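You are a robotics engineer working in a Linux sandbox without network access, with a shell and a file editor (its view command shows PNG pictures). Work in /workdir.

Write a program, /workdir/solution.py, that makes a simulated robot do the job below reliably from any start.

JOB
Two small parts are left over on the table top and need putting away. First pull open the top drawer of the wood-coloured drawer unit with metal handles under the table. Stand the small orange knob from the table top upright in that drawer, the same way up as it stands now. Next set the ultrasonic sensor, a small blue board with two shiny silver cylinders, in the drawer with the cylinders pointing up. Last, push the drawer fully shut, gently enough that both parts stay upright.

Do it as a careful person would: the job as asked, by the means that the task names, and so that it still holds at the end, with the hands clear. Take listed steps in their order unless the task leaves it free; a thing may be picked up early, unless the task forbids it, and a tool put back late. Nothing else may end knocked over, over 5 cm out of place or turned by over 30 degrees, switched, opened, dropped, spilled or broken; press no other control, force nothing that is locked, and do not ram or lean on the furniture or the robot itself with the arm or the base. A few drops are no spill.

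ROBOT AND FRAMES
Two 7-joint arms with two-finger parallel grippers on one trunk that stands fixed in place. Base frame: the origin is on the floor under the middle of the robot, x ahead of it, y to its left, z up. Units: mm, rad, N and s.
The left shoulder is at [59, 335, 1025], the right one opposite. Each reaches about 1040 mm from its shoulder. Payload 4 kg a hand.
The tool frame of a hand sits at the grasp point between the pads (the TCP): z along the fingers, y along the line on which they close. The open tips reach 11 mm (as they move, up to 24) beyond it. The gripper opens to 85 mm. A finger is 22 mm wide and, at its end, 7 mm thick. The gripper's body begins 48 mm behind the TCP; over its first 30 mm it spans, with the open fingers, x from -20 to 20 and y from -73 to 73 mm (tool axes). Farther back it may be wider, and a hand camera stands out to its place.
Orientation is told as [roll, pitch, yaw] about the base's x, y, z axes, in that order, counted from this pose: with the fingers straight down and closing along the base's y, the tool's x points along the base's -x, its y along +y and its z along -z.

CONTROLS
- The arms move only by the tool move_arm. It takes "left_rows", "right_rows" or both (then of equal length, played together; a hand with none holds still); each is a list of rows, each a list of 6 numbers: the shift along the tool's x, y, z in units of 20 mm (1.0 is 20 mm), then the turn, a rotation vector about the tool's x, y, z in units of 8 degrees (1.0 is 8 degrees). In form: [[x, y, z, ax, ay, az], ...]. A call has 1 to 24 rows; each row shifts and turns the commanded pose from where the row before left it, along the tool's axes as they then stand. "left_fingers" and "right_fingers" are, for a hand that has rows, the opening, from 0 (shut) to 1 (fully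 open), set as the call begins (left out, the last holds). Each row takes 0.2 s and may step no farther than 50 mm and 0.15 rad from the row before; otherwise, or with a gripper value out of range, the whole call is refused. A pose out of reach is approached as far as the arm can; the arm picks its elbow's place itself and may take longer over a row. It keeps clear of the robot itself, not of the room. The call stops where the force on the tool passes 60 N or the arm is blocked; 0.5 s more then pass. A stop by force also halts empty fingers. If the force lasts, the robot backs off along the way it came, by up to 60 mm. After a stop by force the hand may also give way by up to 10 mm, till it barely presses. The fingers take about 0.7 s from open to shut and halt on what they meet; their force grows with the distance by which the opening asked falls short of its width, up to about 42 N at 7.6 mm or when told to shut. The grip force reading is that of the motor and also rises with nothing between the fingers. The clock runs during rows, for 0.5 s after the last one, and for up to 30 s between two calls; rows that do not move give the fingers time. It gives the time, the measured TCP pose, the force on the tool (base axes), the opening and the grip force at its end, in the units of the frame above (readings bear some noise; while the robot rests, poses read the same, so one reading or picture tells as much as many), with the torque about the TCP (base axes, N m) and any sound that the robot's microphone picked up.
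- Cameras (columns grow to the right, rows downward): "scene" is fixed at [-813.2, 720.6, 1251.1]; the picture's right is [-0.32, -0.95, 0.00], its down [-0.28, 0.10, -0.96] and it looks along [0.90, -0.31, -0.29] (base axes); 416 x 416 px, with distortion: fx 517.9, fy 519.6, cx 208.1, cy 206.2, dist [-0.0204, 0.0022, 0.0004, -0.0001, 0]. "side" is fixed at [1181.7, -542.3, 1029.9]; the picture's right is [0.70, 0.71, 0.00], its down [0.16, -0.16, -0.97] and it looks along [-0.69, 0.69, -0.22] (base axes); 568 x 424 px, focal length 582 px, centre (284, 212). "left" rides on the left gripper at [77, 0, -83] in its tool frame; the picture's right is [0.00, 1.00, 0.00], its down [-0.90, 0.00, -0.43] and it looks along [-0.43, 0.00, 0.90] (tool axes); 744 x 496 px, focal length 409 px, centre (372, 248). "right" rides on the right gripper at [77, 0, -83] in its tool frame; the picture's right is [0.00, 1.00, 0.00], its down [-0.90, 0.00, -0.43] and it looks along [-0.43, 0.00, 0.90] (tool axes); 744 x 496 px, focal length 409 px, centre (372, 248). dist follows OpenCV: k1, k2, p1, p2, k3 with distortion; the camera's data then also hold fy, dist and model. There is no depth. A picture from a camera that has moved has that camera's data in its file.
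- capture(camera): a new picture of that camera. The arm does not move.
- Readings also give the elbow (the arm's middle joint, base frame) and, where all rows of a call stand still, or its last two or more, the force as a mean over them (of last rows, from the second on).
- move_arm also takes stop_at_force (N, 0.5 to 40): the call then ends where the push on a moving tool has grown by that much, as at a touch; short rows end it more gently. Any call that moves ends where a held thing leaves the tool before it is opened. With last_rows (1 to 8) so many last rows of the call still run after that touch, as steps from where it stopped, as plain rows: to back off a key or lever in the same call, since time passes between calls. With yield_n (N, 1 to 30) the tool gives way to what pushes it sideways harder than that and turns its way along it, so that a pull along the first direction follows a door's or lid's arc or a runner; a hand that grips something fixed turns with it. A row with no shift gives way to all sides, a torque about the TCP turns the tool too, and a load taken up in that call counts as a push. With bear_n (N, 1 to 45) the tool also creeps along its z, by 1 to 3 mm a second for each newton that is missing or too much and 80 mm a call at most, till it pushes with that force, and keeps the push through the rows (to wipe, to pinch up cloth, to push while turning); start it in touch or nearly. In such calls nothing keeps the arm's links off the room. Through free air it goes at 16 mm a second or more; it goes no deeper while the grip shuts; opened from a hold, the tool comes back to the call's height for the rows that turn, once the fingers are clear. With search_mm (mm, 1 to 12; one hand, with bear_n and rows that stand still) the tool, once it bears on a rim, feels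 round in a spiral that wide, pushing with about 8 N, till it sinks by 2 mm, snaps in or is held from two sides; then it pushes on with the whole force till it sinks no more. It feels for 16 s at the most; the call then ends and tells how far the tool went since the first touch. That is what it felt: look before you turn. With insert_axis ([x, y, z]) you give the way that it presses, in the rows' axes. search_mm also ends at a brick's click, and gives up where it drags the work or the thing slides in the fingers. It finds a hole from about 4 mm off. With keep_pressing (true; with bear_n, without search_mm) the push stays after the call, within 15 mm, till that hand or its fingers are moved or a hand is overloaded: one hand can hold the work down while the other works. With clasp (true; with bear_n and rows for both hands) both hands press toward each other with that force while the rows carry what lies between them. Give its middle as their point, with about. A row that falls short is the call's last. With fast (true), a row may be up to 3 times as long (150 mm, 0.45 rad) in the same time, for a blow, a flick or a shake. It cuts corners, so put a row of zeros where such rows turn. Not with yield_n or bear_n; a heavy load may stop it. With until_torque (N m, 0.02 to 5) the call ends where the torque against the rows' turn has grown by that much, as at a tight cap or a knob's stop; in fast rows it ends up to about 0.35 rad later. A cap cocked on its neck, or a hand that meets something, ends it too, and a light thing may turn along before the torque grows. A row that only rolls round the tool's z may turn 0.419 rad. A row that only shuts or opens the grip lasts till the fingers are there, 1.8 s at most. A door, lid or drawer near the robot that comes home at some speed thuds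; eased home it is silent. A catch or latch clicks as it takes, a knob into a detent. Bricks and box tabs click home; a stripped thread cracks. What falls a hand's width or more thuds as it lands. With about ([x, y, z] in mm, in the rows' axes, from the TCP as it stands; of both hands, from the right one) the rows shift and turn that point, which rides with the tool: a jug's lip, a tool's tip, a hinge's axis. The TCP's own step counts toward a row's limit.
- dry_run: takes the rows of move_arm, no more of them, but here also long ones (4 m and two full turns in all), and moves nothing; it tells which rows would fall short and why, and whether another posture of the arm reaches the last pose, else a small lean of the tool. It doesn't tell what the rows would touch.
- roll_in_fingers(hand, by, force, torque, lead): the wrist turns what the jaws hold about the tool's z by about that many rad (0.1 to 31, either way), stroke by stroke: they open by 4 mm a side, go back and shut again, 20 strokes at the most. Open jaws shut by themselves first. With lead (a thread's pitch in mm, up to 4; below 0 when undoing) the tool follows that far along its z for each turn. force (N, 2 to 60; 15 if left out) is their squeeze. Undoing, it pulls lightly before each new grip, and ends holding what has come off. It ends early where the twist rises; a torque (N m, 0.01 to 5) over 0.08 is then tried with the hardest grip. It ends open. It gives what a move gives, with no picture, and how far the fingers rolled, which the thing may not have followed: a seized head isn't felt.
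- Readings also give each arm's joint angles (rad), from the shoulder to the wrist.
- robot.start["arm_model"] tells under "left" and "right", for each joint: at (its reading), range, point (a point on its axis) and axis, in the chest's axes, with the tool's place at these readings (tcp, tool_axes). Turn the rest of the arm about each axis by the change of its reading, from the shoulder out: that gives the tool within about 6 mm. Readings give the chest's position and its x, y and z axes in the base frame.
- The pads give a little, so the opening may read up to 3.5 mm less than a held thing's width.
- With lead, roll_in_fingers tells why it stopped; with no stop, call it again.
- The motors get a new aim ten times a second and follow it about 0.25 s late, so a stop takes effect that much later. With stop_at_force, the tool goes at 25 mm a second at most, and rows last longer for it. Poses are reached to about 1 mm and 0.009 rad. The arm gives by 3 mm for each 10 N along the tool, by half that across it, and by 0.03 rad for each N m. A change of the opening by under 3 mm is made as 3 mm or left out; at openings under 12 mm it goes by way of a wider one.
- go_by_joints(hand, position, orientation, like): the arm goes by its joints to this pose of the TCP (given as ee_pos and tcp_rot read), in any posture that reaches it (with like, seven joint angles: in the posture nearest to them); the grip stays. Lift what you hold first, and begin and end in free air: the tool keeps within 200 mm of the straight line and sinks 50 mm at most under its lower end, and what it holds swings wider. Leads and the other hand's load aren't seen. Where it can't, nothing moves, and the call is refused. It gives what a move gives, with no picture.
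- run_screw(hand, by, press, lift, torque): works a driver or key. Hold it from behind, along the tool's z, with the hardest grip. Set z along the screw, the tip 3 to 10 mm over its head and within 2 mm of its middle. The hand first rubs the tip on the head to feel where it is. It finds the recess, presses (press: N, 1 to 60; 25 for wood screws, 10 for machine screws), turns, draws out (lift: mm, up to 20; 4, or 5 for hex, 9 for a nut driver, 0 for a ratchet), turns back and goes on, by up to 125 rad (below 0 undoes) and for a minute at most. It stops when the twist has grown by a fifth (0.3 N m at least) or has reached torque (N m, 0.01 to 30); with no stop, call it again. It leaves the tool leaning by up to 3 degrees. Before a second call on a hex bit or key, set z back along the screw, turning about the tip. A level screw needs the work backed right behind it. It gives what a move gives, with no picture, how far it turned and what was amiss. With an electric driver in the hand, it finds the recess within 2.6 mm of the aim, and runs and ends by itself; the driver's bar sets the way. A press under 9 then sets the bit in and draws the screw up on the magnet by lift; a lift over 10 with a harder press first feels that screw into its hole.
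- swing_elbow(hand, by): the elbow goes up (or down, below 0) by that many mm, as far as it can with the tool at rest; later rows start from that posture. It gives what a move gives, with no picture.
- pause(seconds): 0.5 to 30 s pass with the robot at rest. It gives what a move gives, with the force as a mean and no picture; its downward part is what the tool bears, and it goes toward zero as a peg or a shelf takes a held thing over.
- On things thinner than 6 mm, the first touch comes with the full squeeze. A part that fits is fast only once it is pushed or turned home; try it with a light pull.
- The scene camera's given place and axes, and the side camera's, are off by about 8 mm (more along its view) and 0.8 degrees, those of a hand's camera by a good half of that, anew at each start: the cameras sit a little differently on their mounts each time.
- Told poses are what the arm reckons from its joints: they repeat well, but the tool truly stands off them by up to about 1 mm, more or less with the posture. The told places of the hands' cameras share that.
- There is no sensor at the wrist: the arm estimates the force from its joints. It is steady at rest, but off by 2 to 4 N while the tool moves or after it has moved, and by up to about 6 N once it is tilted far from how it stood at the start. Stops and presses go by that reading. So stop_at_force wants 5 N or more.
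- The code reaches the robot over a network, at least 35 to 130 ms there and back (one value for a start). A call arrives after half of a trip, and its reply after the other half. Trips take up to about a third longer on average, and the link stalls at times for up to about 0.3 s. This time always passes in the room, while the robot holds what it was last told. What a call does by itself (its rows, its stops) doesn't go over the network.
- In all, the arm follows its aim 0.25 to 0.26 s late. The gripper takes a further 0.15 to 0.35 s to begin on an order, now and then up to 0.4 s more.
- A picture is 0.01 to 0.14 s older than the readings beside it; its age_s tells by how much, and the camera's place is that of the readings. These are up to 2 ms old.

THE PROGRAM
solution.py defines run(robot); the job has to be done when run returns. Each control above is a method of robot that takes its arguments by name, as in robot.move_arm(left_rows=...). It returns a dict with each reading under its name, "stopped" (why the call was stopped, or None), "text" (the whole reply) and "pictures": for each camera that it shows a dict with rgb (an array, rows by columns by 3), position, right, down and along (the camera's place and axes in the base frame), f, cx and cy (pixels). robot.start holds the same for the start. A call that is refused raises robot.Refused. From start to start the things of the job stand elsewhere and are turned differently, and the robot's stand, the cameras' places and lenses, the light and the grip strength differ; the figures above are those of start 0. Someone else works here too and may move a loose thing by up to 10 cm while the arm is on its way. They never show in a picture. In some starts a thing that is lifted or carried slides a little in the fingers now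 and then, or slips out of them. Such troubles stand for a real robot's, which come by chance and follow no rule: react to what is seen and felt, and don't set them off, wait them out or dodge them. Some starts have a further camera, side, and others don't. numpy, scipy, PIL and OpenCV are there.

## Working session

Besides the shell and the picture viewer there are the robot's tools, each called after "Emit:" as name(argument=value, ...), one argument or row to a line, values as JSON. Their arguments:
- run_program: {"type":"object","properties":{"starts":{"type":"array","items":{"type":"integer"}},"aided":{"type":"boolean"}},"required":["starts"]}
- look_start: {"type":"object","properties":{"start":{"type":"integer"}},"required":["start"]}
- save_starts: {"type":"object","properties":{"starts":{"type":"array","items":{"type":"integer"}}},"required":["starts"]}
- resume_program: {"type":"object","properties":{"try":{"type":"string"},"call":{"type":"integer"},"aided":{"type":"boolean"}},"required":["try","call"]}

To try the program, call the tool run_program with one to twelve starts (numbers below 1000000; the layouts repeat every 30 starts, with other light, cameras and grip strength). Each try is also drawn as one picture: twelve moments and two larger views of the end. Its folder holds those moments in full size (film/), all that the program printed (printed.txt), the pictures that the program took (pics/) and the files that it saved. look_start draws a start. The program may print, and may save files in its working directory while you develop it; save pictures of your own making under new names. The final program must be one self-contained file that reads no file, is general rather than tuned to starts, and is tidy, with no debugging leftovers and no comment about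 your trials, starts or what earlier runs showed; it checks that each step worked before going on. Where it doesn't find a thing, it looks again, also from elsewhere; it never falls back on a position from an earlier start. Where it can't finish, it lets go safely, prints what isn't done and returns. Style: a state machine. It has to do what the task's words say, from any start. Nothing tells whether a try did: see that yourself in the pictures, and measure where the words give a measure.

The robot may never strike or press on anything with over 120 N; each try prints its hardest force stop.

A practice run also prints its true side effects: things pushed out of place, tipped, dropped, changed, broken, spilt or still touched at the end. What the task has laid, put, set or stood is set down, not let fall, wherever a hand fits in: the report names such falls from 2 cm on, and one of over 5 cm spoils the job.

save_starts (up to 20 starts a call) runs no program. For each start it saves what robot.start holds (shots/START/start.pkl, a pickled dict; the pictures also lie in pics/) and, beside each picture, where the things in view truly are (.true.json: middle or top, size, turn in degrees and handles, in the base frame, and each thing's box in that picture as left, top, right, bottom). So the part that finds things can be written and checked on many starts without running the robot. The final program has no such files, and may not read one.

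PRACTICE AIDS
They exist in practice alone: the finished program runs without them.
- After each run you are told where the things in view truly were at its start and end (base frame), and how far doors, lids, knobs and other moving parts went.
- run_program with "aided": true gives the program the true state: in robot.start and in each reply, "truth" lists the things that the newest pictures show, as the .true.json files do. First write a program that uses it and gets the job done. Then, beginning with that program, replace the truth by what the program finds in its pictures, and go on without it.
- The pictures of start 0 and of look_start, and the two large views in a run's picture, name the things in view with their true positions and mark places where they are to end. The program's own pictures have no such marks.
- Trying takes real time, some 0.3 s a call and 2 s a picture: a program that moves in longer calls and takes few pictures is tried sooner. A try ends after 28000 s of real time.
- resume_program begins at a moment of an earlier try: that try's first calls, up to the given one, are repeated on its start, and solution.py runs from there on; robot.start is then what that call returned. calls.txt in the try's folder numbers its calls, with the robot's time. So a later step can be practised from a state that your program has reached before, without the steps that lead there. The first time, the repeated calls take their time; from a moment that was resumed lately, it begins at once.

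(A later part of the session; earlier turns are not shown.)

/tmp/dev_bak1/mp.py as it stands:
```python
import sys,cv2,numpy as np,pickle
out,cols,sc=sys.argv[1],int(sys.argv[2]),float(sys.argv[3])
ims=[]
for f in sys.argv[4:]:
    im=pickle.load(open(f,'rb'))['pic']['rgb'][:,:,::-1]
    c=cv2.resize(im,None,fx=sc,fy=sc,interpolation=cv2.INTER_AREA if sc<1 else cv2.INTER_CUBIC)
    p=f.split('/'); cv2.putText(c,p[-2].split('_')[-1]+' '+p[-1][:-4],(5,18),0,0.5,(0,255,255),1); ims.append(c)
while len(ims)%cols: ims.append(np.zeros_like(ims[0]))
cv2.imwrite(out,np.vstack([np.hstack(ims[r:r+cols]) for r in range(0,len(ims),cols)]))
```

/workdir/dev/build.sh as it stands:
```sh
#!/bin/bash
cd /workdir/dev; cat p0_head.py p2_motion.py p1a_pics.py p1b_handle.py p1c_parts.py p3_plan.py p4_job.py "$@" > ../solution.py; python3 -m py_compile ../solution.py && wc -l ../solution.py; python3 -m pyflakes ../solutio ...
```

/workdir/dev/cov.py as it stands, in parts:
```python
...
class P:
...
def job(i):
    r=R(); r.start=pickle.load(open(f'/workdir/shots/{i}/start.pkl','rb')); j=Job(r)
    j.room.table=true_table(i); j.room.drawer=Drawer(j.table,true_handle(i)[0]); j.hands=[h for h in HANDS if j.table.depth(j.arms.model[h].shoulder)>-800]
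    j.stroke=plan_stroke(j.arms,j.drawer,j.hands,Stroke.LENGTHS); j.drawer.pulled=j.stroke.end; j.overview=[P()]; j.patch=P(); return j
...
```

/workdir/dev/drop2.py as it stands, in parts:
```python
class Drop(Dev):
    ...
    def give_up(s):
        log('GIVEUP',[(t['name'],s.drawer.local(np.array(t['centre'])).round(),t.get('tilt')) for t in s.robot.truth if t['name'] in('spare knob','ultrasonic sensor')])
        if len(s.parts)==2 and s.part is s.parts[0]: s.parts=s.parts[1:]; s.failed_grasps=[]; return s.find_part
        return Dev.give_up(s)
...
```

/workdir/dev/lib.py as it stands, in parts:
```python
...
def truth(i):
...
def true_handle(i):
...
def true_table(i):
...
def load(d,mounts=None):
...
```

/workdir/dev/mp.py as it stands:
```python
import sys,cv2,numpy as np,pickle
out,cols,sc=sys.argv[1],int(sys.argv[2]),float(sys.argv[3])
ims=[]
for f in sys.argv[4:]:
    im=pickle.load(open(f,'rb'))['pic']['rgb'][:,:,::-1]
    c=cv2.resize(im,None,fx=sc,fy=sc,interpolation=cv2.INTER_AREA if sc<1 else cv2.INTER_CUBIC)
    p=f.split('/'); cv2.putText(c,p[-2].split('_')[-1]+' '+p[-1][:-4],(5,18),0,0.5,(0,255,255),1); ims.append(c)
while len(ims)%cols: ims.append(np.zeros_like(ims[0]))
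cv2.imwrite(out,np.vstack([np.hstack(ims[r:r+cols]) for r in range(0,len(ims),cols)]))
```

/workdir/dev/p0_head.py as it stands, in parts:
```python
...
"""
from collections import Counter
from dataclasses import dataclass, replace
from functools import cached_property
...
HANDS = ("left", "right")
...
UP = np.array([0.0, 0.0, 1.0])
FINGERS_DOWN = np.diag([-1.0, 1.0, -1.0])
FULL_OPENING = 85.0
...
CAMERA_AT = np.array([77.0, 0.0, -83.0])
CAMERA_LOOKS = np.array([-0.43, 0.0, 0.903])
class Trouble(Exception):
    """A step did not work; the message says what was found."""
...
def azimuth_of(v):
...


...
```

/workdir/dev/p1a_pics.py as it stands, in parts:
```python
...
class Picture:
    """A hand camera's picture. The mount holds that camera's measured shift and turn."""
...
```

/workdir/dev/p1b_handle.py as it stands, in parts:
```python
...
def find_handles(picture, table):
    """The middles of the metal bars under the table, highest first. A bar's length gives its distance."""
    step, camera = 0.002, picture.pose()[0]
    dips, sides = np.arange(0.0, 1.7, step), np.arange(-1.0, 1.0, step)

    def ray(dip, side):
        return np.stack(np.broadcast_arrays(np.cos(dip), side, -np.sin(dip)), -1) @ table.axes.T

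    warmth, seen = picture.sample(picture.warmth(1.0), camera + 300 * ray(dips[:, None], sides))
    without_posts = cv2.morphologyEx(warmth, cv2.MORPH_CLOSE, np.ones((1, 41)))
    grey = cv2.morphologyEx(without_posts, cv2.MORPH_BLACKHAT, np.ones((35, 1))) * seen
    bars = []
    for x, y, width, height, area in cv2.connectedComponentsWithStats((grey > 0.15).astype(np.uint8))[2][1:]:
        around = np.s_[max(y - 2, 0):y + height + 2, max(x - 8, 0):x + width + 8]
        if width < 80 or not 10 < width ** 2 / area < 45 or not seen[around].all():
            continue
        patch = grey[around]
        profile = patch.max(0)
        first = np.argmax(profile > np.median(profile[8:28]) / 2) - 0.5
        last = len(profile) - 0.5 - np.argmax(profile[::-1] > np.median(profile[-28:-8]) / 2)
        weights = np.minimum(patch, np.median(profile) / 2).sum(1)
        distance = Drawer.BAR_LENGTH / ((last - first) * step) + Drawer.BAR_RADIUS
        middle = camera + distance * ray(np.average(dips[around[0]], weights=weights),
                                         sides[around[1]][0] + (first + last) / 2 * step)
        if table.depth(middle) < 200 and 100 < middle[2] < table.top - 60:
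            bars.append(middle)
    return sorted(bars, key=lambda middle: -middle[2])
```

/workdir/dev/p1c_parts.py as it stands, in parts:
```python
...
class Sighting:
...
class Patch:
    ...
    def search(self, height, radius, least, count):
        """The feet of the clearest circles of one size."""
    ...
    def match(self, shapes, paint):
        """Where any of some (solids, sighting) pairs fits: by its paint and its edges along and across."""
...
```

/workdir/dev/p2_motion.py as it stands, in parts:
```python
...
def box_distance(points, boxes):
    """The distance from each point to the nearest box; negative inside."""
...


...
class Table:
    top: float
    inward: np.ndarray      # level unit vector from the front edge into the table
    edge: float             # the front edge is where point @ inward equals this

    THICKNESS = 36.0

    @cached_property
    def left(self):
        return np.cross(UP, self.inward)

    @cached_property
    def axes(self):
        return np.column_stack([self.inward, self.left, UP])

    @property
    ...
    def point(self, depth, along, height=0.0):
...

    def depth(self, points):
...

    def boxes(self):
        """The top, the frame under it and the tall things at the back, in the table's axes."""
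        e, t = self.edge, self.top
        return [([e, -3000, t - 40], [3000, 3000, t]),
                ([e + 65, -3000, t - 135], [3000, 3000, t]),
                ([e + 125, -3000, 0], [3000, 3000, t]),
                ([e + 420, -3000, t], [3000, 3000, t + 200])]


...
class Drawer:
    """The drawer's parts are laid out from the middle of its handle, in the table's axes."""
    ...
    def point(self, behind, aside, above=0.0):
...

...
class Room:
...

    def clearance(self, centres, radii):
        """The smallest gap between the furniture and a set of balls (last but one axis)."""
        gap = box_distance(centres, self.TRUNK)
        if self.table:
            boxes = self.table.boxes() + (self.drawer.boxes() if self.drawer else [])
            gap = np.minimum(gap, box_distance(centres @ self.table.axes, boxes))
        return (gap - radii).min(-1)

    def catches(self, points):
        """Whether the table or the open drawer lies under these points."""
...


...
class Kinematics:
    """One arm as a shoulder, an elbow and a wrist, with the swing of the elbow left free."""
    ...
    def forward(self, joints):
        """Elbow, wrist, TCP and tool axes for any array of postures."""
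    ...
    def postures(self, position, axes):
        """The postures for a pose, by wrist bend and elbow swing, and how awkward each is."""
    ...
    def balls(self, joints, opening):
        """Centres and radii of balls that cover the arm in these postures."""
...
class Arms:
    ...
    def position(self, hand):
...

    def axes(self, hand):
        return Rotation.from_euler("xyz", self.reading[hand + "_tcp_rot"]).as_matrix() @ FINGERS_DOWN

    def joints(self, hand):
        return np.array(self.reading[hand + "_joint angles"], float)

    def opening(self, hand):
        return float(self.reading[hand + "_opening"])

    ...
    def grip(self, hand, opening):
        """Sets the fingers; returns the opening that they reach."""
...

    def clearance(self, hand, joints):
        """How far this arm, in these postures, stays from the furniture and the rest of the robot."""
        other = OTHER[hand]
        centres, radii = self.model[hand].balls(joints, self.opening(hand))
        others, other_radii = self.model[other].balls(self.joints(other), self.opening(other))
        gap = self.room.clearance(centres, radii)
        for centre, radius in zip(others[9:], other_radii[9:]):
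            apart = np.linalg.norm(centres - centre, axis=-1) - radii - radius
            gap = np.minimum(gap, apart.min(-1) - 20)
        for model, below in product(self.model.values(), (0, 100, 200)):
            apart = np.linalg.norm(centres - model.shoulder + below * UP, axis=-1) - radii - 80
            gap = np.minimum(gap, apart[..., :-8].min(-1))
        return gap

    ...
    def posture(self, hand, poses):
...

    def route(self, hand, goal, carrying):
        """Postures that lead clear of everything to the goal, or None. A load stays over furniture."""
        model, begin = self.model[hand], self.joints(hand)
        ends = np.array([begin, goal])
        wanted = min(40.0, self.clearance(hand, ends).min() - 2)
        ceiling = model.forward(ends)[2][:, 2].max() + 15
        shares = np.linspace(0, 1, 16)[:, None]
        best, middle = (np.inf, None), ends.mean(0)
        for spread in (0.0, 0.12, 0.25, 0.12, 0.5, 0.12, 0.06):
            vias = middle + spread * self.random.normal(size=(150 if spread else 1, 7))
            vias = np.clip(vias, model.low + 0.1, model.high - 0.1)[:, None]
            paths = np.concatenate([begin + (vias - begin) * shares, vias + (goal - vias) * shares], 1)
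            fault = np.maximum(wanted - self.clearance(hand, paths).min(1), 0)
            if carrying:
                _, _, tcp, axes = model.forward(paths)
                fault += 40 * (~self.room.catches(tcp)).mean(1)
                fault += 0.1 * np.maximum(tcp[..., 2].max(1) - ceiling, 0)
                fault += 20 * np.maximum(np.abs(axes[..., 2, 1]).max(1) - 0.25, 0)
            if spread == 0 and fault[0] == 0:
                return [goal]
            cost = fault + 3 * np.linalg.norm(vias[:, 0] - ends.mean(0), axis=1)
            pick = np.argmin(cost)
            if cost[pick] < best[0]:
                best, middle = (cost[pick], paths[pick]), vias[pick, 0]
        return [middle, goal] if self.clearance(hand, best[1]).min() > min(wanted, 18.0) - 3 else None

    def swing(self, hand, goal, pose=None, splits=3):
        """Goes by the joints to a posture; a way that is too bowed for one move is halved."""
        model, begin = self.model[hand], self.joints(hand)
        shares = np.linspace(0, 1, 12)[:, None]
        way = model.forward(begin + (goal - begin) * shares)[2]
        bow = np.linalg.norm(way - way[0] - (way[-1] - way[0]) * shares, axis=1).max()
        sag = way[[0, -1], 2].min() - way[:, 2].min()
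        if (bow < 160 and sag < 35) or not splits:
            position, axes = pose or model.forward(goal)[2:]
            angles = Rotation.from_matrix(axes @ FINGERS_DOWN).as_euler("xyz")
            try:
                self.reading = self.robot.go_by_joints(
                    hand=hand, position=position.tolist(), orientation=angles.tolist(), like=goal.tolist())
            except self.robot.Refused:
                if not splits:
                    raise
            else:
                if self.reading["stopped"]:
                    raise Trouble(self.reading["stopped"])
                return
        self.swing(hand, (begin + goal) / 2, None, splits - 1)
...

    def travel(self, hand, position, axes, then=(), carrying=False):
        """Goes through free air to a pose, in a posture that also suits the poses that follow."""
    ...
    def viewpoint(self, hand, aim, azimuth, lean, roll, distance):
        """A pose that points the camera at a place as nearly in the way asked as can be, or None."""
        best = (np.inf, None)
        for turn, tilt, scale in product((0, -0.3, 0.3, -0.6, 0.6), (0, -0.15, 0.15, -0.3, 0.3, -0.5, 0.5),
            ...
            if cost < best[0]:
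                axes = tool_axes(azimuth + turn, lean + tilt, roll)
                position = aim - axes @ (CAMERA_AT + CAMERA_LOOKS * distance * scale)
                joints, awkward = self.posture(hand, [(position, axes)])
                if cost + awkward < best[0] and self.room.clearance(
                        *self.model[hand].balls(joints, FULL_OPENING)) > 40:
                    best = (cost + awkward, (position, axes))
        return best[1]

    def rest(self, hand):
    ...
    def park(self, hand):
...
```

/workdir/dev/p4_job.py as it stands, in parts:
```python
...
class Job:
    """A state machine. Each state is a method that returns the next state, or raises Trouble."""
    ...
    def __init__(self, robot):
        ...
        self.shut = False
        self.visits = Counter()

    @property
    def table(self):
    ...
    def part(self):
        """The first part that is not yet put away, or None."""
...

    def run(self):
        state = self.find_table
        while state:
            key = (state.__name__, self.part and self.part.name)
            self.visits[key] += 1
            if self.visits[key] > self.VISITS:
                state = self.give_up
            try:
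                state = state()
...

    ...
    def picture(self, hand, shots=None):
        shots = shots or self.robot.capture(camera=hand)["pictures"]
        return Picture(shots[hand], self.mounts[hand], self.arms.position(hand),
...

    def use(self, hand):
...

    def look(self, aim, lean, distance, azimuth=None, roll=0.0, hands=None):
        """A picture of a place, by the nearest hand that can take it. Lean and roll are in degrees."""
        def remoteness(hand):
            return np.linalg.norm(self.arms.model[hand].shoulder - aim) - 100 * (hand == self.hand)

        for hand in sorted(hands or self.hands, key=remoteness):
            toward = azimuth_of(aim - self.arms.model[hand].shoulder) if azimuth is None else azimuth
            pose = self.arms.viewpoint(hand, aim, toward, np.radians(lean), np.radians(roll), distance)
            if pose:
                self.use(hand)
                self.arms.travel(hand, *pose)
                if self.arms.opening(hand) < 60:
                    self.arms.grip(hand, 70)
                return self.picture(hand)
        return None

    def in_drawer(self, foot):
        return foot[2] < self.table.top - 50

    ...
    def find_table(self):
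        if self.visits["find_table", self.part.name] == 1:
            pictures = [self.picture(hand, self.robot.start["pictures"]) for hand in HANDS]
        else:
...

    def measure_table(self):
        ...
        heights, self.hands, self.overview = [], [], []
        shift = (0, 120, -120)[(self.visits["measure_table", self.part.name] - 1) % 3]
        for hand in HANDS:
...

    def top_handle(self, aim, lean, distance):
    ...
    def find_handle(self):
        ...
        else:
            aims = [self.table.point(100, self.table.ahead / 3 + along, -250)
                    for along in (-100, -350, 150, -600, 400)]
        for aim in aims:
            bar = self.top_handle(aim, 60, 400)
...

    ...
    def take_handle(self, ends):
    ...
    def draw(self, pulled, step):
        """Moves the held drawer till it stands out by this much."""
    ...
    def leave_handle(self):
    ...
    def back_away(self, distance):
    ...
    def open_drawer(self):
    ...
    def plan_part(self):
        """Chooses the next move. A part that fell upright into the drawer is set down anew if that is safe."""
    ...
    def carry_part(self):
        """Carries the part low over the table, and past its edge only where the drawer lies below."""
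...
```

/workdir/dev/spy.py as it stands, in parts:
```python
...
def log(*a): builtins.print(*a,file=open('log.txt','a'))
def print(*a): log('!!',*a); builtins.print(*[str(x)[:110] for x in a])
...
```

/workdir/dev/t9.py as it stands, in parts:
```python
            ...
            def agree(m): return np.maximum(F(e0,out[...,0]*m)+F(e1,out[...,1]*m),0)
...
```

```bash
D=/workdir/runs/022_start127; python3 /workdir/dev/mp.py /workdir/view/a.jpg 3 0.6 $D/c06_*.pkl $D/c07_*.pkl $D/c08_*.pkl $D/c09_*.pkl $D/c10_*.pkl $D/c11_*.pkl $D/c89_*.pkl $D/c90_*.pkl $D/c91_*.pkl; grep -B6 -A1 "^   285 go" $D/log.txt | cut -c1-170; for r in 014_start37 017_start67; do grep -A14 "STATE find_handle" /workdir/runs/$r/log.txt | cut -c1-150; done
```

```text
STATE find_handle (760.0, 45.18, np.float64(519.7), ['left', 'right'])
   280 go l 760.9 [-210.2, 814.5, 1022.1] F [-4.2, 1.3, 1.7] op 85.1 0.0 q [-1.18, 0.37, 1.18, 1.99, 2.04, -0.46, -0.3] dq 0.04  
   281 go l 764.7 [-375.4, 772.1, 1521.1] F [-4.5, 1.9, 0.1] op 85.1 0.1 q [-0.77, -0.11, 1.37, 1.51, 2.0, 0.3, -0.87] dq 0.34  
   282 go l 767.5 [95.4, 954.8, 1498.2] F [-4.5, 1.1, 1.0] op 85.1 0.0 q [-0.23, 0.23, 1.2, 1.44, 1.61, 0.55, -1.19] dq 0.04  
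   283 go l 769.6 [561.5, 791.9, 1320.9] F [-5.1, -0.1, -0.5] op 85.1 0.0 q [0.26, 0.64, 1.05, 1.34, 1.13, 0.75, -1.51] dq 0.02  
   284 go l 771.8 [734.1, 393.0, 1041.3] F [-4.9, -0.2, -0.1] op 85.1 0.1 q [0.76, 1.02, 0.88, 1.25, 0.68, 0.98, -1.82] dq 0.02  
   285 go l 773.8 [540.3, 74.4, 730.4] F [-4.6, 1.1, 0.7] op 85.1 0.0 q [1.26, 1.42, 0.7, 1.15, 0.24, 1.2, -2.16] dq 0.02  thud
   pic 76
STATE find_handle (759.8, 44.88, np.float64(521.3), ['left', 'right'])
   16 go r 56.0 [664.9, -327.8, 1028.5] F [0.3, 2.1, -3.2] op 85.1 0.1 q [0.0, 0.53, -0.0, 1.24, 0.02, 1.1, 0.65] dq 0.01  
   17 go r 58.6 [365.9, -588.5, 1044.8] F [0.1, 1.6, -3.1] op 85.1 0.0 q [-0.7, 0.1, 0.01, 1.78, -0.0, 1.07, 0.01] dq 0.01  
   18 go l 63.8 [455.7, 207.8, 807.4] F [0.6, -0.9, 0.0] op 85.1 0.0 q [0.59, 0.7, 0.24, 1.76, 0.04, 0.88, -0.94] dq 0.02  
   19 go l 67.9 [496.2, 108.8, 731.1] F [0.1, 0.1, 0.3] op 85.1 0.1 q [1.56, 1.38, 0.86, 1.7, 0.19, 0.64, -2.08] dq 0.03  
   pic 6
   bar [609.6 404.  632.1]
   bar None
   21 go l 71.0 [579.5, -13.5, 688.4] F [0.2, 0.4, 1.0] op 85.1 0.1 q [1.24, 1.44, 0.58, 1.06, 0.4, 1.01, -1.94] dq 0.02  
   22 go l 73.5 [697.5, -43.3, 757.3] F [-0.3, -0.3, -0.5] op 85.1 0.1 q [0.92, 1.49, 0.31, 0.43, 0.6, 1.36, -1.83] dq 0.05  
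   pic 7
   bar [801.5  67.7 511.7]
   24 go l 78.5 [660.3, -359.3, 598.6] F [-1.2, -0.6, -0.2] op 85.1 0.1 q [0.85, 1.68, -0.01, 0.54, -0.22, 0.0, -0.67] dq 0.11  
   25 go l 83.2 [692.8, 11.1, 571.2] F [0.1, -0.8, -1.7] op 85.1 0.0 q [0.8, 1.88, -0.3, 0.65, -1.26, -1.37, 0.67] dq 0.01  
   pic 8
STATE find_handle (760.4, 45.03, np.float64(521.4), ['left', 'right'])
   16 go r 57.6 [659.4, -329.9, 1027.9] F [-0.3, -0.8, -0.2] op 85.3 0.1 q [-0.01, 0.52, -0.03, 1.25, 0.04, 1.1, 0.64] dq 0.01  
   17 go r 60.2 [365.7, -587.3, 1045.3] F [2.5, -0.1, -0.8] op 85.3 0.1 q [-0.7, 0.09, 0.0, 1.79, -0.0, 1.06, 0.01] dq 0.01  
   18 go l 65.7 [456.0, 208.5, 809.1] F [0.2, -1.2, -0.7] op 85.3 0.1 q [0.61, 0.7, 0.27, 1.77, 0.03, 0.88, -0.92] dq 0.01  
   19 go l 69.8 [495.9, 108.9, 731.7] F [-0.4, -2.6, -0.9] op 85.3 0.1 q [1.56, 1.39, 0.87, 1.7, 0.18, 0.64, -2.07] dq 0.04  
   pic 6
   bar [805.1  64.2 515.1]
   21 go l 75.0 [516.7, -255.6, 500.1] F [0.6, -0.7, -0.3] op 85.3 0.1 q [1.17, 1.62, 0.27, 1.17, -0.56, -0.37, -0.66] dq 0.03  
   22 go l 79.7 [697.2, 7.3, 575.5] F [-0.7, -2.5, -0.3] op 85.3 0.1 q [0.8, 1.88, -0.29, 0.63, -1.28, -1.36, 0.69] dq 0.02  
   pic 7
   bar [804.7  66.3 514.6]
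   cpu 1.9
STATE open_drawer ('right', -2, 0, 340, array([804.8,  65.6, 514.8]))
   24 go l 86.3 [681.6, -196.4, 793.7] F [-0.5, -0.3, -0.2] op 85.3 0.1 q [0.45, 1.11, -0.32, 1.25, -0.82, 0.07, 0.57] dq 0.11  
   25 go l 89.4 [710.1, 251.4, 951.5] F [0.7, -0.7, -0.5] op 85.3 0.0 q [-0.13, 0.61, -0.17, 1.51, -0.41, 0.56, 0.29] dq 0.01  
```

View /workdir/view/a.jpg

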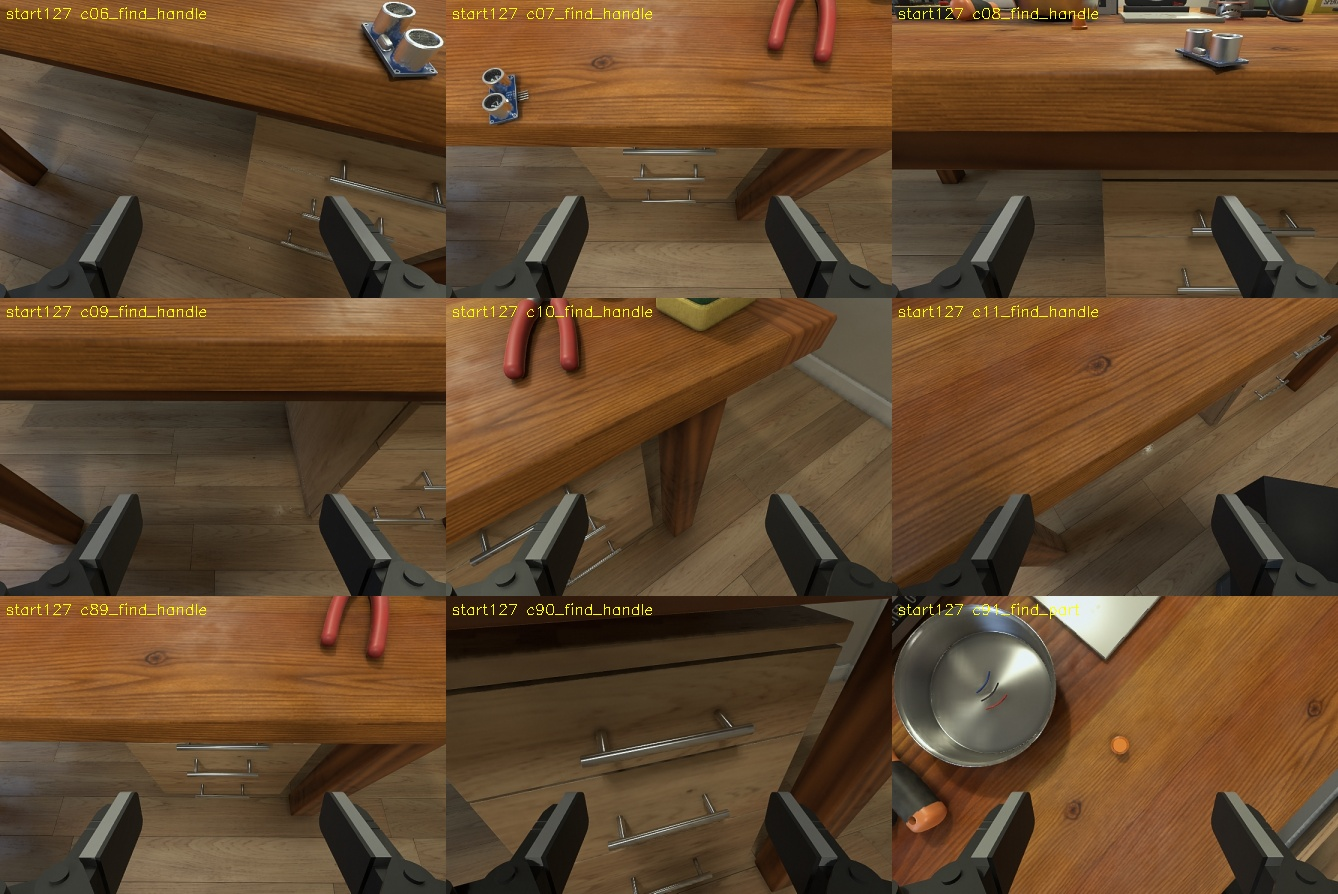

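```bash
cd /workdir/dev; cat > low.py <<'E'
# lowest passes over the table and nearest passes by the furniture in go-moves with an empty hand
from lib import *
import re,ast
rows=[]
for d in sorted(sum((glob.glob(f'/workdir/runs/{p}_start*') for p in sys.argv[1:]),[])):
    n=int(d.split('start')[-1]); st=pickle.load(open(f'/workdir/shots/{n%30}/start.pkl','rb')); K={h[0]:Kinematics(st,h) for h in HANDS}
    T=true_table(n); last={}; state=''; worst={0:(999,),1:(999,)}; gos=0
    for l in open(d+'/log.txt'):
        if l.startswith('STATE'): state=l.split()[1]
        m=re.match(r'\s+(\d+) (go|mo) (\w) (\S+) .* op (\S+) .* q (\[.*?\])',l)
        if not m: continue
        h=m.group(3); q=np.array(ast.literal_eval(m.group(6)))
        if h in last and m.group(2)=='go':
            gos+=1
            path=last[h]+(q-last[h])*np.linspace(0,1,80)[:,None]; c,r=K[h].balls(path,float(m.group(5)))
            g=np.where((T.depth(c)>-r)&(c[...,2]>760),c[...,2]-760-r,999); k=int(state=='carry_part')
            worst[k]=min(worst[k],(round(g.min()),int(m.group(1)),state))
        last[h]=q
    print(d[14:],gos,worst[0],worst[1][:2])
E
OMP_NUM_THREADS=1 python3 low.py 017 021 022
```

```text
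017_start60 32 (51, 9, 'find_handle') (36, 40)
017_start61 29 (40, 54, 'find_part') (40, 66)
017_start62 28 (46, 51, 'find_part') (34, 64)
017_start63 32 (47, 37, 'find_part') (41, 50)
017_start64 33 (42, 50, 'find_part') (40, 42)
017_start65 32 (27, 55, 'find_part') (36, 47)
017_start66 27 (40, 50, 'find_part') (38, 62)
017_start67 44 (42, 51, 'find_part') (38, 84)
017_start68 32 (47, 15, 'find_handle') (32, 67)
017_start69 30 (46, 50, 'find_part') (39, 62)
017_start70 34 (35, 30, 'find_part') (38, 65)
017_start71 35 (47, 51, 'find_part') (41, 42)
021_start102 33 (30, 58, 'find_part') (38, 42)
021_start103 25 (44, 49, 'find_part') (37, 61)
021_start104 25 (39, 29, 'find_part') (41, 41)
021_start105 46 (29, 30, 'find_part') (40, 62)
021_start106 30 (35, 30, 'find_part') (38, 65)
021_start107 32 (29, 60, 'find_part') (39, 74)
021_start108 26 (26, 31, 'find_part') (42, 63)
021_start109 30 (43, 51, 'find_part') (42, 65)
021_start110 32 (25, 30, 'find_part') (41, 65)
021_start111 33 (25, 32, 'find_part') (40, 65)
021_start112 32 (48, 15, 'find_handle') (28, 42)
021_start113 36 (49, 16, 'find_handle') (39, 73)
022_start114 33 (49, 51, 'find_part') (41, 42)
022_start115 30 (34, 30, 'find_part') (37, 64)
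022_start116 31 (48, 58, 'find_part') (39, 50)
022_start117 36 (41, 44, 'find_part') (41, 42)
022_start118 33 (53, 51, 'find_part') (39, 42)
022_start119 26 (42, 49, 'find_part') (39, 61)
022_start120 31 (52, 8, 'find_handle') (33, 65)
022_start121 28 (40, 52, 'find_part') (40, 41)
022_start125 31 (30, 29, 'find_part') (35, 46)
022_start127 268 (13, 285, 'find_handle') (41, 363)
022_start128 40 (29, 63, 'find_part') (38, 45)
022_start135 35 (28, 37, 'find_part') (43, 69)
```

```bash
cd /workdir/dev; for f in p2_motion p1b_handle p4_job; do cp $f.py $f.bak2; done; python3 - <<'E'
s=open('p2_motion.py').read()
def rep(a,b):
    global s
    assert s.count(a)==1,a
    s=s.replace(a,b)
rep('''    def boxes(self):
        """The top, the frame under it and the tall things at the back, in the table's axes."""
        e, t = self.edge, self.top
        return [([e, -3000, t - 40], [3000, 3000, t]),
''','''    def hides(self, eye, point):
        """Whether the top or the frame under it is in the line of sight to a point."""
        line = eye + (point - eye) * np.linspace(0, 0.9, 40)[:, None]
        return box_distance(line @ self.axes, self.boxes()[:2]).min() < -3

    def boxes(self, headroom=0.0):
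        """The top, the frame under it and the tall things at the back, in the table's axes."""
        e, t = self.edge, self.top
        return [([e, -3000, t - 40], [3000, 3000, t + headroom]),
''')
rep('''    THICKNESS = 36.0
''','''    THICKNESS = 36.0
    HEADROOM = 35.0         # for the things that lie on it
''')
rep('''    def clearance(self, centres, radii):
''','''    def clearance(self, centres, radii, headroom=0.0):
''')
rep("boxes = self.table.boxes() + (","boxes = self.table.boxes(headroom) + (")
rep("    def clearance(self, hand, joints):","    def clearance(self, hand, joints, headroom=0.0):")
rep("gap = self.room.clearance(centres, radii)\n","gap = self.room.clearance(centres, radii, headroom)\n")
a=s.index("    def route(self"); b=s.index("    def swing(self")
s=s[:a]+'''    def faults(self, hand, paths, ends, carrying):
        """For each path, how much too near it comes to things, and how much worse it treats a load.

        The ends of the whole way may be tight. A load is to stay low, level and over furniture.
        """
        headroom = 0.0 if carrying else Table.HEADROOM
        wanted = self.clearance(hand, ends, headroom) - 2 + 40 * np.abs(paths[..., None, :] - ends).max(-1)
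        near = np.maximum(np.minimum(wanted.min(-1), 40) - self.clearance(hand, paths, headroom), 0).max(-1)
        if not carrying:
            return near, np.zeros_like(near)
        _, _, tcp, axes = self.model[hand].forward(paths)
        ceiling = self.model[hand].forward(ends)[2][:, 2].max() + 15
        return near, (40 * (~self.room.catches(tcp)).mean(-1) + 0.1 * np.maximum(tcp[..., 2].max(-1) - ceiling, 0)
                      + 20 * np.maximum(np.abs(axes[..., 2, 1]).max(-1) - 0.25, 0))

    def detour(self, hand, begin, goal, ends, carrying):
        """The best posture to pass between two others, by a random search."""
        model, best = self.model[hand], (np.inf, (begin + goal) / 2)
        count = 12 + int(8 * np.abs(goal - begin).max())
        for spread in (0.12, 0.25, 0.12, 0.5, 0.12, 0.06):
            vias = best[1] + spread * self.random.normal(size=(120, 7))
            vias = np.clip(vias, model.low + 0.1, model.high - 0.1)
            paths = np.concatenate([np.linspace(begin, vias, count, axis=1),
                                    np.linspace(vias, goal, count, axis=1)], 1)
            cost = (sum(self.faults(hand, paths, ends, carrying)) + 3 * np.linalg.norm(vias - (begin + goal) / 2, axis=1)
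                    + 2 * self.faults(hand, vias[:, None], ends, carrying)[0])
            if cost.min() < best[0]:
                best = (cost.min(), vias[cost.argmin()])
        return best[1]

    def route(self, hand, goal, carrying):
        """Postures that lead clear of everything to the goal, or None."""
        way = [self.joints(hand), goal]
        ends = np.array(way)
        while True:
            near, rough = self.faults(hand, np.linspace(way[:-1], way[1:], 80, axis=1), ends, carrying)
            if near.max() < 4 and (len(way) > 2 or not rough.any()):
                return way[1:]
            if len(way) == 6:
                return way[1:] if near.max() < 15 else None
            leg = near.argmax()
            way.insert(leg + 1, self.detour(hand, way[leg], way[leg + 1], ends, carrying))

'''+s[b:]
rep('''        """A pose that points the camera at a place as nearly in the way asked as can be, or None."""
''','''        """(cost, pose) to point the camera at a place as nearly in the way asked as can be."""
''')
rep('''                position = aim - axes @ (CAMERA_AT + CAMERA_LOOKS * distance * scale)
                joints, awkward = self.posture(hand, [(position, axes)])
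                if cost + awkward < best[0] and self.room.clearance(
                        *self.model[hand].balls(joints, FULL_OPENING)) > 40:
                    best = (cost + awkward, (position, axes))
        return best[1]
''','''                eye = aim - axes @ CAMERA_LOOKS * distance * scale
                pose = (eye - axes @ CAMERA_AT, axes)
                joints, awkward = self.posture(hand, [pose])
                cost += awkward + 3 * bool(self.room.table and self.room.table.hides(eye, aim + 40 * UP))
                if cost < best[0] and self.room.clearance(
                        *self.model[hand].balls(joints, FULL_OPENING), Table.HEADROOM / 2) > 40:
                    best = (cost, pose)
        return best
''')
open('p2_motion.py','w').write(s)

s=open('p1b_handle.py').read()
rep("if table.depth(middle) < 200 and 100 < middle[2] < table.top - 60:","if table.depth(middle) < 200 and 100 < middle[2] < table.top - 60 and not table.hides(camera, middle):")
open('p1b_handle.py','w').write(s)

s=open('p4_job.py').read()
a=s.index("    def look(self"); b=s.index("    def in_drawer(self")
s=s[:a]+'''    def look(self, aim, lean, distance, azimuth=None, roll=0.0, hands=None):
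        """A picture of a place by the hand that is best placed for it, or None. Lean and roll are in degrees."""
        views = []
        for hand in hands or self.hands:
            line = aim - self.arms.model[hand].shoulder
            cost, pose = self.arms.viewpoint(hand, aim, azimuth_of(line) if azimuth is None else azimuth,
                                             np.radians(lean), np.radians(roll), distance)
            views.append((cost + np.linalg.norm(line) / 300 + 0.4 * (hand != self.hand), hand, pose))
        _, hand, pose = min(views)
        if not pose:
            return None
        self.use(hand)
        self.arms.travel(hand, *pose)
        if self.arms.opening(hand) < 60:
            self.arms.grip(hand, 70)
        return self.picture(hand)

'''+s[b:]
rep('''            aims = [self.table.point(100, self.table.ahead / 3 + along, -250)
                    for along in (-100, -350, 150, -600, 400)]
''','''            shift = (0, 80, -80)[self.earlier_visits(self.find_handle) % 3]
            aims = [self.table.point(100, self.table.ahead / 3 + along + shift, -250)
                    for along in (-100, -350, 150, -600, 400)]
''')
rep('''        if self.visits["find_table", self.part.name] == 1:
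''','''        if not self.earlier_visits(self.find_table):
''')
rep('''(self.visits["measure_table", self.part.name] - 1) % 3]''','''self.earlier_visits(self.measure_table) % 3]''')
rep('''    def run(self):
        state = self.find_table
        while state:
            key = (state.__name__, self.part and self.part.name)
            self.visits[key] += 1
            if self.visits[key] > self.VISITS:
                state = self.give_up
''','''    def earlier_visits(self, state):
        """How often this state has been entered before, for the part that is now due."""
        return self.history.count((state.__name__, self.part and self.part.name)) - 1

    def run(self):
        state = self.find_table
        while state:
            self.history.append((state.__name__, self.part and self.part.name))
            if self.earlier_visits(state) >= self.VISITS:
                state = self.give_up
''')
rep("        self.visits = Counter()\n","        self.history = []\n")
open('p4_job.py','w').write(s)
s=open('p0_head.py').read()
rep("from collections import Counter\n","")
open('p0_head.py','w').write(s)
E
sed -i '1i from collections import Counter' strk.py
./build.sh; awk 'length>118 {print FILENAME": "$0}' p[0-4]*.py
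```

```text
1553 ../solution.py
p2_motion.py:             cost = (sum(self.faults(hand, paths, ends, carrying)) + 3 * np.linalg.norm(vias - (begin + goal) / 2, axis=1)
```

```bash
cd /workdir/dev; python3 - <<'E'
from lib import *
for n in ('top pedestal drawer','middle pedestal drawer','bottom pedestal drawer'):
    print(n,{tuple([truth(i)[n]['handles'][0][2]]) for i in range(30) if n in truth(i)})
E
grep -n "def find_handle" -A24 p4_job.py
```

```text
top pedestal drawer {(516.0,)}
middle pedestal drawer set()
bottom pedestal drawer set()
198:    def find_handle(self):
199-        """Looks along under the table for the highest handle, then nearer till two views agree."""
200-        if self.drawer_moved:
201-            aims = [self.drawer.handle]
202-        else:
203-            shift = (0, 80, -80)[self.earlier_visits(self.find_handle) % 3]
204-            aims = [self.table.point(100, self.table.ahead / 3 + along + shift, -250)
205-                    for along in (-100, -350, 150, -600, 400)]
206-        for aim in aims:
207-            bar = self.top_handle(aim, 60, 400)
208-            for lean, distance in ((75, 240), (62, 300), (70, 270)):
209-                if bar is None:
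210-                    break
211-                before, bar = bar, self.top_handle(bar, lean, distance)
212-                if bar is not None and np.linalg.norm(bar - before) < 8:
213-                    return self.note_handle((2 * bar + before) / 3)
214-        if self.drawer_moved:
215-            return self.note_handle(self.drawer.handle)
216-        raise Trouble("the top drawer's handle is not in sight")
217-
218-    def note_handle(self, bar):
219-        if self.drawer_moved:
220-            self.drawer.pulled = max((self.drawer.shut - bar) @ self.table.inward, 0.0)
221-            self.drawer.shut = bar + self.table.inward * self.drawer.pulled
222-        else:
```

```bash
cd /workdir/dev; cat > hb.py <<'E'
from lib import *
for d in sorted(glob.glob('/workdir/runs/02[12]_start*')+glob.glob('/workdir/runs/017_start*')):
    n=int(d.split('start')[-1]); H=true_handle(n)[0]; out=[]
    for f in sorted(glob.glob(d+'/c*_find_handle.pkl')+glob.glob(d+'/c*_check_drawer.pkl'))[:6]:
        o=pickle.load(open(f,'rb')); p=Picture(o['pic'],o['mount'],o['pos'],o['axes'],o['op']); T=Table(*o['table'])
        out.append([int(round(b[2])) if np.linalg.norm((b-H)[:2])<40 else tuple(b.round().astype(int).tolist()) for b in find_handles(p,T)])
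    print(d[14:],out)
E
OMP_NUM_THREADS=1 python3 hb.py
```

```text
017_start60 [[515, 157], [515, 365, 153], [515]]
017_start61 [[(678, -189, 564), 172], [515, 363], [514, 365, 156], [515]]
017_start62 [[553], [514, 363], [513, 363, 154], [514]]
017_start63 [[545, 365, 165], [515, 365], [(680, -161, 678), 513, 363, 158], [514, 363, 158], [514], [515, 364]]
017_start64 [[515, 363, 161], [516, 365], [516]]
017_start65 [[515, 365, 157], [515, 364], [515]]
017_start66 [[516, 370, 160], [516, 365], [516]]
017_start67 [[515], [515, 364], [514]]
017_start68 [[512, 158], [515, 364], [515]]
017_start69 [[515, 362, 158], [514, 364], [514]]
017_start70 [[515, 365, 155], [515, 364], [515]]
017_start71 [[519, 172], [517, 366], [518]]
021_start102 [[515, 366, 161], [516, 366], [516]]
021_start103 [[517, 367, 162], [518, 368], [518]]
021_start104 [[516, 363, 158], [516, 366], [516]]
021_start105 [[508], [512, 361], [(378, -225, 507)], [(379, -226, 506)], [(379, -225, 507)], [(379, -225, 507)]]
021_start106 [[513, 361, 159], [513, 362], [513]]
021_start107 [[515, 363, 156], [515, 365], [515]]
021_start108 [[(680, -191, 563), 158], [515, 364], [515, 364, 160], [516]]
021_start109 [[511, 360, 152], [513], [512]]
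021_start110 [[515, 366, 158], [516, 365], [516]]
021_start111 [[513], [514, 364], [515]]
021_start112 [[516, 365, 164], [516, 365], [516]]
021_start113 [[517, 367, 160], [517, 367], [517, 367]]
022_start114 [[515, 365, 160], [515, 366], [515]]
022_start115 [[513, 365, 157], [515, 364], [514]]
022_start116 [[545, 170], [516, 366], [(683, -213, 678), 515, 368, 161], [514, 367], [517], [516]]
022_start117 [[515, 366, 166], [516, 366], [516]]
022_start118 [[511, 361, 153], [513, 362], [513]]
022_start119 [[517], [518, 368], [517]]
022_start120 [[515, 156], [514, 363], [514]]
022_start121 [[515, 168], [515, 365], [515]]
022_start125 [[517, 363, 161], [517], [517]]
022_start127 [[], [511, 365, 159], [], [], [], []]
022_start128 [[516, 364, 165], [515, 364], [515]]
022_start135 [[(681, -192, 562)], [515], [(646, -228, 666), 514, 366, 159], [514, 364], [513], [515]]
```

```bash
cd /workdir/dev; python3 - <<'E'
def rep(a,b):
    global s
    assert s.count(a)==1,a
    s=s.replace(a,b)
s=open('p2_motion.py').read()
rep('''            cost = (sum(self.faults(hand, paths, ends, carrying)) + 3 * np.linalg.norm(vias - (begin + goal) / 2, axis=1)
                    + 2 * self.faults(hand, vias[:, None], ends, carrying)[0])
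''','''            cost = sum(self.faults(hand, paths, ends, carrying))
            cost += 2 * self.faults(hand, vias[:, None], ends, carrying)[0]
            cost += 3 * np.linalg.norm(vias - (begin + goal) / 2, axis=1)
''')
rep('''    THICKNESS = 36.0
''','''    THICKNESS = 36.0
    FRAME = 135.0           # how far down the frame under the top reaches
''')
rep("t - 135]","t - self.FRAME]")
open('p2_motion.py','w').write(s)
s=open('p1b_handle.py').read()
rep("100 < middle[2] < table.top - 60 and","100 < middle[2] < table.top - Table.FRAME and")
open('p1b_handle.py','w').write(s)
s=open('p4_job.py').read()
rep('''        """Looks along under the table for the highest handle, then nearer till two views agree."""
''','''        """Looks along under the table for the highest handle, then nearer till two views agree.

        A handle with room for another drawer above it only tells where to look.
        """
        lowest = self.table.top - Table.FRAME - 170
''')
rep('''                before, bar = bar, self.top_handle(bar, lean, distance)
                if bar is not None and np.linalg.norm(bar - before) < 8:
''','''                before, bar = bar, self.top_handle(np.append(bar[:2], max(bar[2], lowest)), lean, distance)
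                if bar is not None and bar[2] > lowest and np.linalg.norm(bar - before) < 8:
''')
open('p4_job.py','w').write(s)
E
./build.sh; awk 'length>118 {print FILENAME": "$0}' p[0-4]*.py
cat > dry.py <<'E'
# kinematic dry run of the whole job with truth standing in for the pictures
from cov import *
import cov
class Fake:
    class Refused(Exception): pass
    def __init__(s,i):
        s.start=pickle.load(open(f'/workdir/shots/{i}/start.pkl','rb')); s.r={k:v for k,v in s.start.items() if k!='pictures'}
        s.K={h:Kinematics(s.start,h) for h in HANDS}; s.T=true_table(i); s.low={0:999,1:999}; s.gos=0; s.carry=False; s.near=999
    def put(s,h,q):
        _,_,t,a=s.K[h].forward(q); s.r=dict(s.r,**{h+'_joint angles':list(q),h+'_ee_pos':list(t),h+'_tcp_rot':Rotation.from_matrix(a@FINGERS_DOWN).as_euler('xyz'),'stopped':None}); return s.r
    def go_by_joints(s,hand,position,orientation,like):
        path=np.linspace(s.r[hand+'_joint angles'],like,150); c,r=s.K[hand].balls(path,s.r[hand+'_opening'])
        g=np.where((s.T.depth(c)>-r)&(c[...,2]>760),c[...,2]-760-r,999); k=int(s.job.holding); s.low[k]=min(s.low[k],round(g.min())); s.gos+=1
        s.near=min(s.near,round(s.job.room.clearance(c,r).min()))
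        return s.put(hand,np.array(like))
class A(Arms):
    def grip(s,h,o): s.robot.r[h+'_opening']=o or s.width; s.reading=s.robot.r; return s.opening(h)
    def slide(s,h,p,a=None,step=0):
        a=s.axes(h) if a is None else a; J,c=s.model[h].postures(p,a); d=np.abs(J-s.joints(h)).sum(1)+1e3*np.isinf(c)
        if d.min()>1e3: raise Trouble('slide out of reach')
        s.reading=s.robot.put(h,J[d.argmin()])
    def route(s,*a):
        t=time.process_time(); r=super().route(*a); s.routes.append((len(r or []),round(time.process_time()-t,1))); return r
def dry(i,seed):
    rng=np.random.default_rng(seed); f=Fake(i); j=Job(f); f.job=j; j.arms=a=A(f,j.room); a.routes=[]; a.random=rng; a.reading=f.r
    T=true_table(i); j.room.table=Table(760+rng.normal(0,.5),T.inward,T.edge+rng.normal(0,1.5)); T=j.table; H=true_handle(i)[0]+rng.normal(0,2,3); notes=[]
    j.picture=lambda hand,shots=None:(hand,a.position(hand)+a.axes(hand)@CAMERA_AT,a.axes(hand))
    def sees(p,X,m=(330,200)):
        h,eye,ax=p; v=(X-eye)@ax; z=v@CAMERA_LOOKS; u=409*v[1]/z; w=409*(v@[-.903,0,-.43])/z
        return z>0 and abs(u)<m[0] and -m[1]<w<m[1] and not (w>70 and 100<abs(u)) and not T.hides(eye,X)
    for hand in HANDS:
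        sh=a.model[hand].shoulder
        if T.depth(sh)<-800: continue
        along,away=sh@T.left,100-T.depth(sh); inb=np.sign(T.ahead-along); along+=inb*np.sqrt(max(650**2-away**2,130**2))
        for further in (0,150):
            if all([j.look(T.point(100,along+inb*further),l,d,roll=r,hands=[hand]) for l,r,d in ((55,0,400),(20,80,320),(20,-80,320))]): j.hands.append(hand); break
    for k,al in enumerate((-100,-350,150,-600,400)):
        p=j.look(T.point(100,T.ahead/3+al,-250),60,400,T.azimuth)
        if p and all(sees(p,H+T.left*e+12*UP,(360,230)) for e in(-90,90)): notes.append(f'{p[0][0]}{k}'); break
    else: notes.append('NOHANDLE')
    for l,d in ((75,240),(62,300)):
        p=j.look(H,l,d,T.azimuth); notes.append(p and p[0][0]+str(int(all(sees(p,H+T.left*e+12*UP) for e in(-90,90)))))
    j.room.drawer=Drawer(T,H); a.width=11; a.feel=lambda h,p,ax=None,step=0,force=0:a.slide(h,p,ax)
    j.open_drawer(); j.overview=[P()]; j.patch=P(); notes.append(j.stroke.hand[0])
    for part,name in zip(j.parts,('spare knob','ultrasonic sensor')):
        c=np.array(truth(i)[name]['centre'],float) if name in truth(i) else T.point(100,H@T.left); foot=np.append(c[:2]+rng.uniform(-60,60,2)*(seed>0),T.top)
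        foot+=T.inward*max(20-T.depth(foot),0)
        p=j.look(foot,25,270); part.seen=Sighting(foot,.7,rng.uniform(0,6.3)); j.plan_part(); g=j.grasp; notes.append((p and p[0][0],g.hand[0]))
        j.use(g.hand); a.travel(g.hand,*g.pose(back=110),then=[g.pose()]); a.width=g.width; a.grip(g.hand,0); a.slide(g.hand,*g.pose(up=40)); j.holding=True
        j.carry_part(); a.slide(g.hand,*j.place.pose()); j.holding=False; a.grip(g.hand,g.width+18); j.back_away(130); part.seen=Sighting(j.place.foot,0); part.stowed=True
    a.width=11; j.take_handle([0.]); j.draw(0,1); j.leave_handle(); j.look(H,75,240,T.azimuth); a.park(j.hand)
    print(i,seed,[h[0] for h in j.hands],notes,'low',f.low[0],f.low[1],'near',f.near,'gos',f.gos,'fail',sum(r[0]==0 for r in a.routes),'maxvia',max(a.routes),'cpu',max(r[1] for r in a.routes),flush=True)
for seed in map(int,sys.argv[3:]):
    for i in range(int(sys.argv[1]),30,int(sys.argv[2])):
        try: dry(i,seed)
        except Trouble as e: print(i,seed,'TROUBLE',e,flush=True)
E
(OMP_NUM_THREADS=1 timeout 560 python3 dry.py 0 2 0 > /tmp/c0.txt 2>&1 & OMP_NUM_THREADS=1 timeout 560 python3 dry.py 1 2 0 > /tmp/c1.txt 2>&1; wait); cat /tmp/c0.txt /tmp/c1.txt | tr -d "'"
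```

```text
1559 ../solution.py
p1b_handle.py:         if table.depth(middle) < 200 and 100 < middle[2] < table.top - Table.FRAME and not table.hides(camera, middle):
0 0 [l] [l0, l1, l1, l, (l, l), (l, l)] low 84 39 near 11 gos 30 fail 0 maxvia (2, 2.3) cpu 2.3
2 0 [l, r] [r0, r1, r1, r, (r, l), (l, r)] low 76 40 near 11 gos 35 fail 0 maxvia (2, 2.5) cpu 2.5
4 0 [l, r] [r0, r1, r1, r, (l, l), (l, r)] low 86 40 near 11 gos 35 fail 0 maxvia (2, 2.7) cpu 2.7
6 0 [l, r] [r0, r1, r1, r, (r, r), (r, r)] low 76 41 near 11 gos 29 fail 0 maxvia (2, 2.5) cpu 2.5
8 0 [l, r] [r0, r1, r1, r, (r, l), (l, r)] low 85 40 near 10 gos 37 fail 0 maxvia (3, 3.7) cpu 3.7
10 0 [l, r] [r0, r1, r1, r, (r, l), (l, r)] low 74 40 near 11 gos 36 fail 0 maxvia (2, 3.2) cpu 3.2
12 0 [l, r] [r0, r1, r1, r, (r, r), (r, l)] low 76 40 near 11 gos 36 fail 0 maxvia (2, 2.6) cpu 2.6
14 0 [l, r] [r0, r1, r1, r, (r, r), (r, r)] low 77 40 near 11 gos 30 fail 0 maxvia (2, 3.2) cpu 3.2
16 0 [l, r] [r0, r1, r1, r, (l, l), (r, r)] low 90 42 near 11 gos 32 fail 0 maxvia (2, 3.4) cpu 3.4
18 0 [l, r] [r0, r1, r1, r, (r, r), (r, r)] low 86 40 near 10 gos 29 fail 0 maxvia (2, 2.8) cpu 2.8
20 0 [l, r] [r0, r1, r1, r, (l, l), (l, r)] low 82 43 near 11 gos 33 fail 0 maxvia (2, 2.4) cpu 2.4
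22 0 [l, r] [r0, r1, r1, r, (r, r), (r, r)] low 80 40 near 11 gos 31 fail 0 maxvia (2, 2.3) cpu 2.3
24 0 [l, r] [r0, r1, r1, r, (l, l), (l, r)] low 82 39 near 11 gos 36 fail 0 maxvia (2, 2.5) cpu 2.5
26 0 [l, r] [r0, r1, r1, r, (r, l), (r, r)] low 82 40 near 11 gos 32 fail 0 maxvia (2, 2.1) cpu 2.1
28 0 [l, r] [r0, r1, r1, r, (l, l), (l, r)] low 80 43 near 11 gos 35 fail 0 maxvia (2, 2.1) cpu 2.1
1 0 [l, r] [r0, r1, r1, r, (r, r), (r, r)] low 78 39 near 10 gos 31 fail 0 maxvia (2, 2.1) cpu 2.1
3 0 [l, r] [r0, r1, r1, r, (r, l), (r, r)] low 82 42 near 11 gos 32 fail 0 maxvia (2, 2.5) cpu 2.5
5 0 [l, r] [r0, r1, r1, r, (r, l), (l, l)] low 78 39 near 11 gos 39 fail 0 maxvia (3, 3.8) cpu 3.8
7 0 [l, r] [r1, r1, r1, r, (l, l), (l, r)] low 78 41 near 11 gos 33 fail 0 maxvia (2, 1.9) cpu 1.9
9 0 [l, r] [r0, r1, r1, r, (r, r), (r, r)] low 82 41 near 11 gos 31 fail 0 maxvia (2, 2.6) cpu 2.6
11 0 [l, r] [r0, r1, r1, r, (l, l), (l, r)] low 74 40 near 11 gos 36 fail 0 maxvia (2, 2.4) cpu 2.4
13 0 [l, r] [r0, r1, r1, r, (r, r), (r, r)] low 79 40 near 11 gos 29 fail 0 maxvia (2, 2.6) cpu 2.6
15 0 [l, r] [r0, r1, r1, r, (r, r), (r, r)] low 75 41 near 10 gos 29 fail 0 maxvia (2, 3.0) cpu 3.0
17 0 [l, r] [r0, r1, r1, r, (l, l), (r, r)] low 91 42 near 11 gos 32 fail 0 maxvia (2, 3.4) cpu 3.4
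19 0 [l, r] [r0, r1, r1, r, (r, l), (r, r)] low 80 43 near 11 gos 34 fail 0 maxvia (3, 3.5) cpu 3.5
21 0 [l, r] [r0, r1, r1, l, (l, l), (l, r)] low 74 43 near 11 gos 37 fail 0 maxvia (2, 2.1) cpu 2.1
23 0 [l, r] [r0, r1, r1, r, (l, l), (l, r)] low 83 41 near 11 gos 36 fail 0 maxvia (2, 2.7) cpu 2.7
25 0 [l, r] [r0, r1, r1, r, (r, l), (r, r)] low 82 42 near 11 gos 32 fail 0 maxvia (2, 2.1) cpu 2.1
27 0 [l, r] [r0, r1, r1, r, (l, l), (r, r)] low 82 42 near 11 gos 33 fail 0 maxvia (2, 2.1) cpu 2.1
29 0 [l] [l0, l1, l1, l, (l, l), (l, l)] low 74 41 near 11 gos 28 fail 0 maxvia (2, 2.1) cpu 2.1
```

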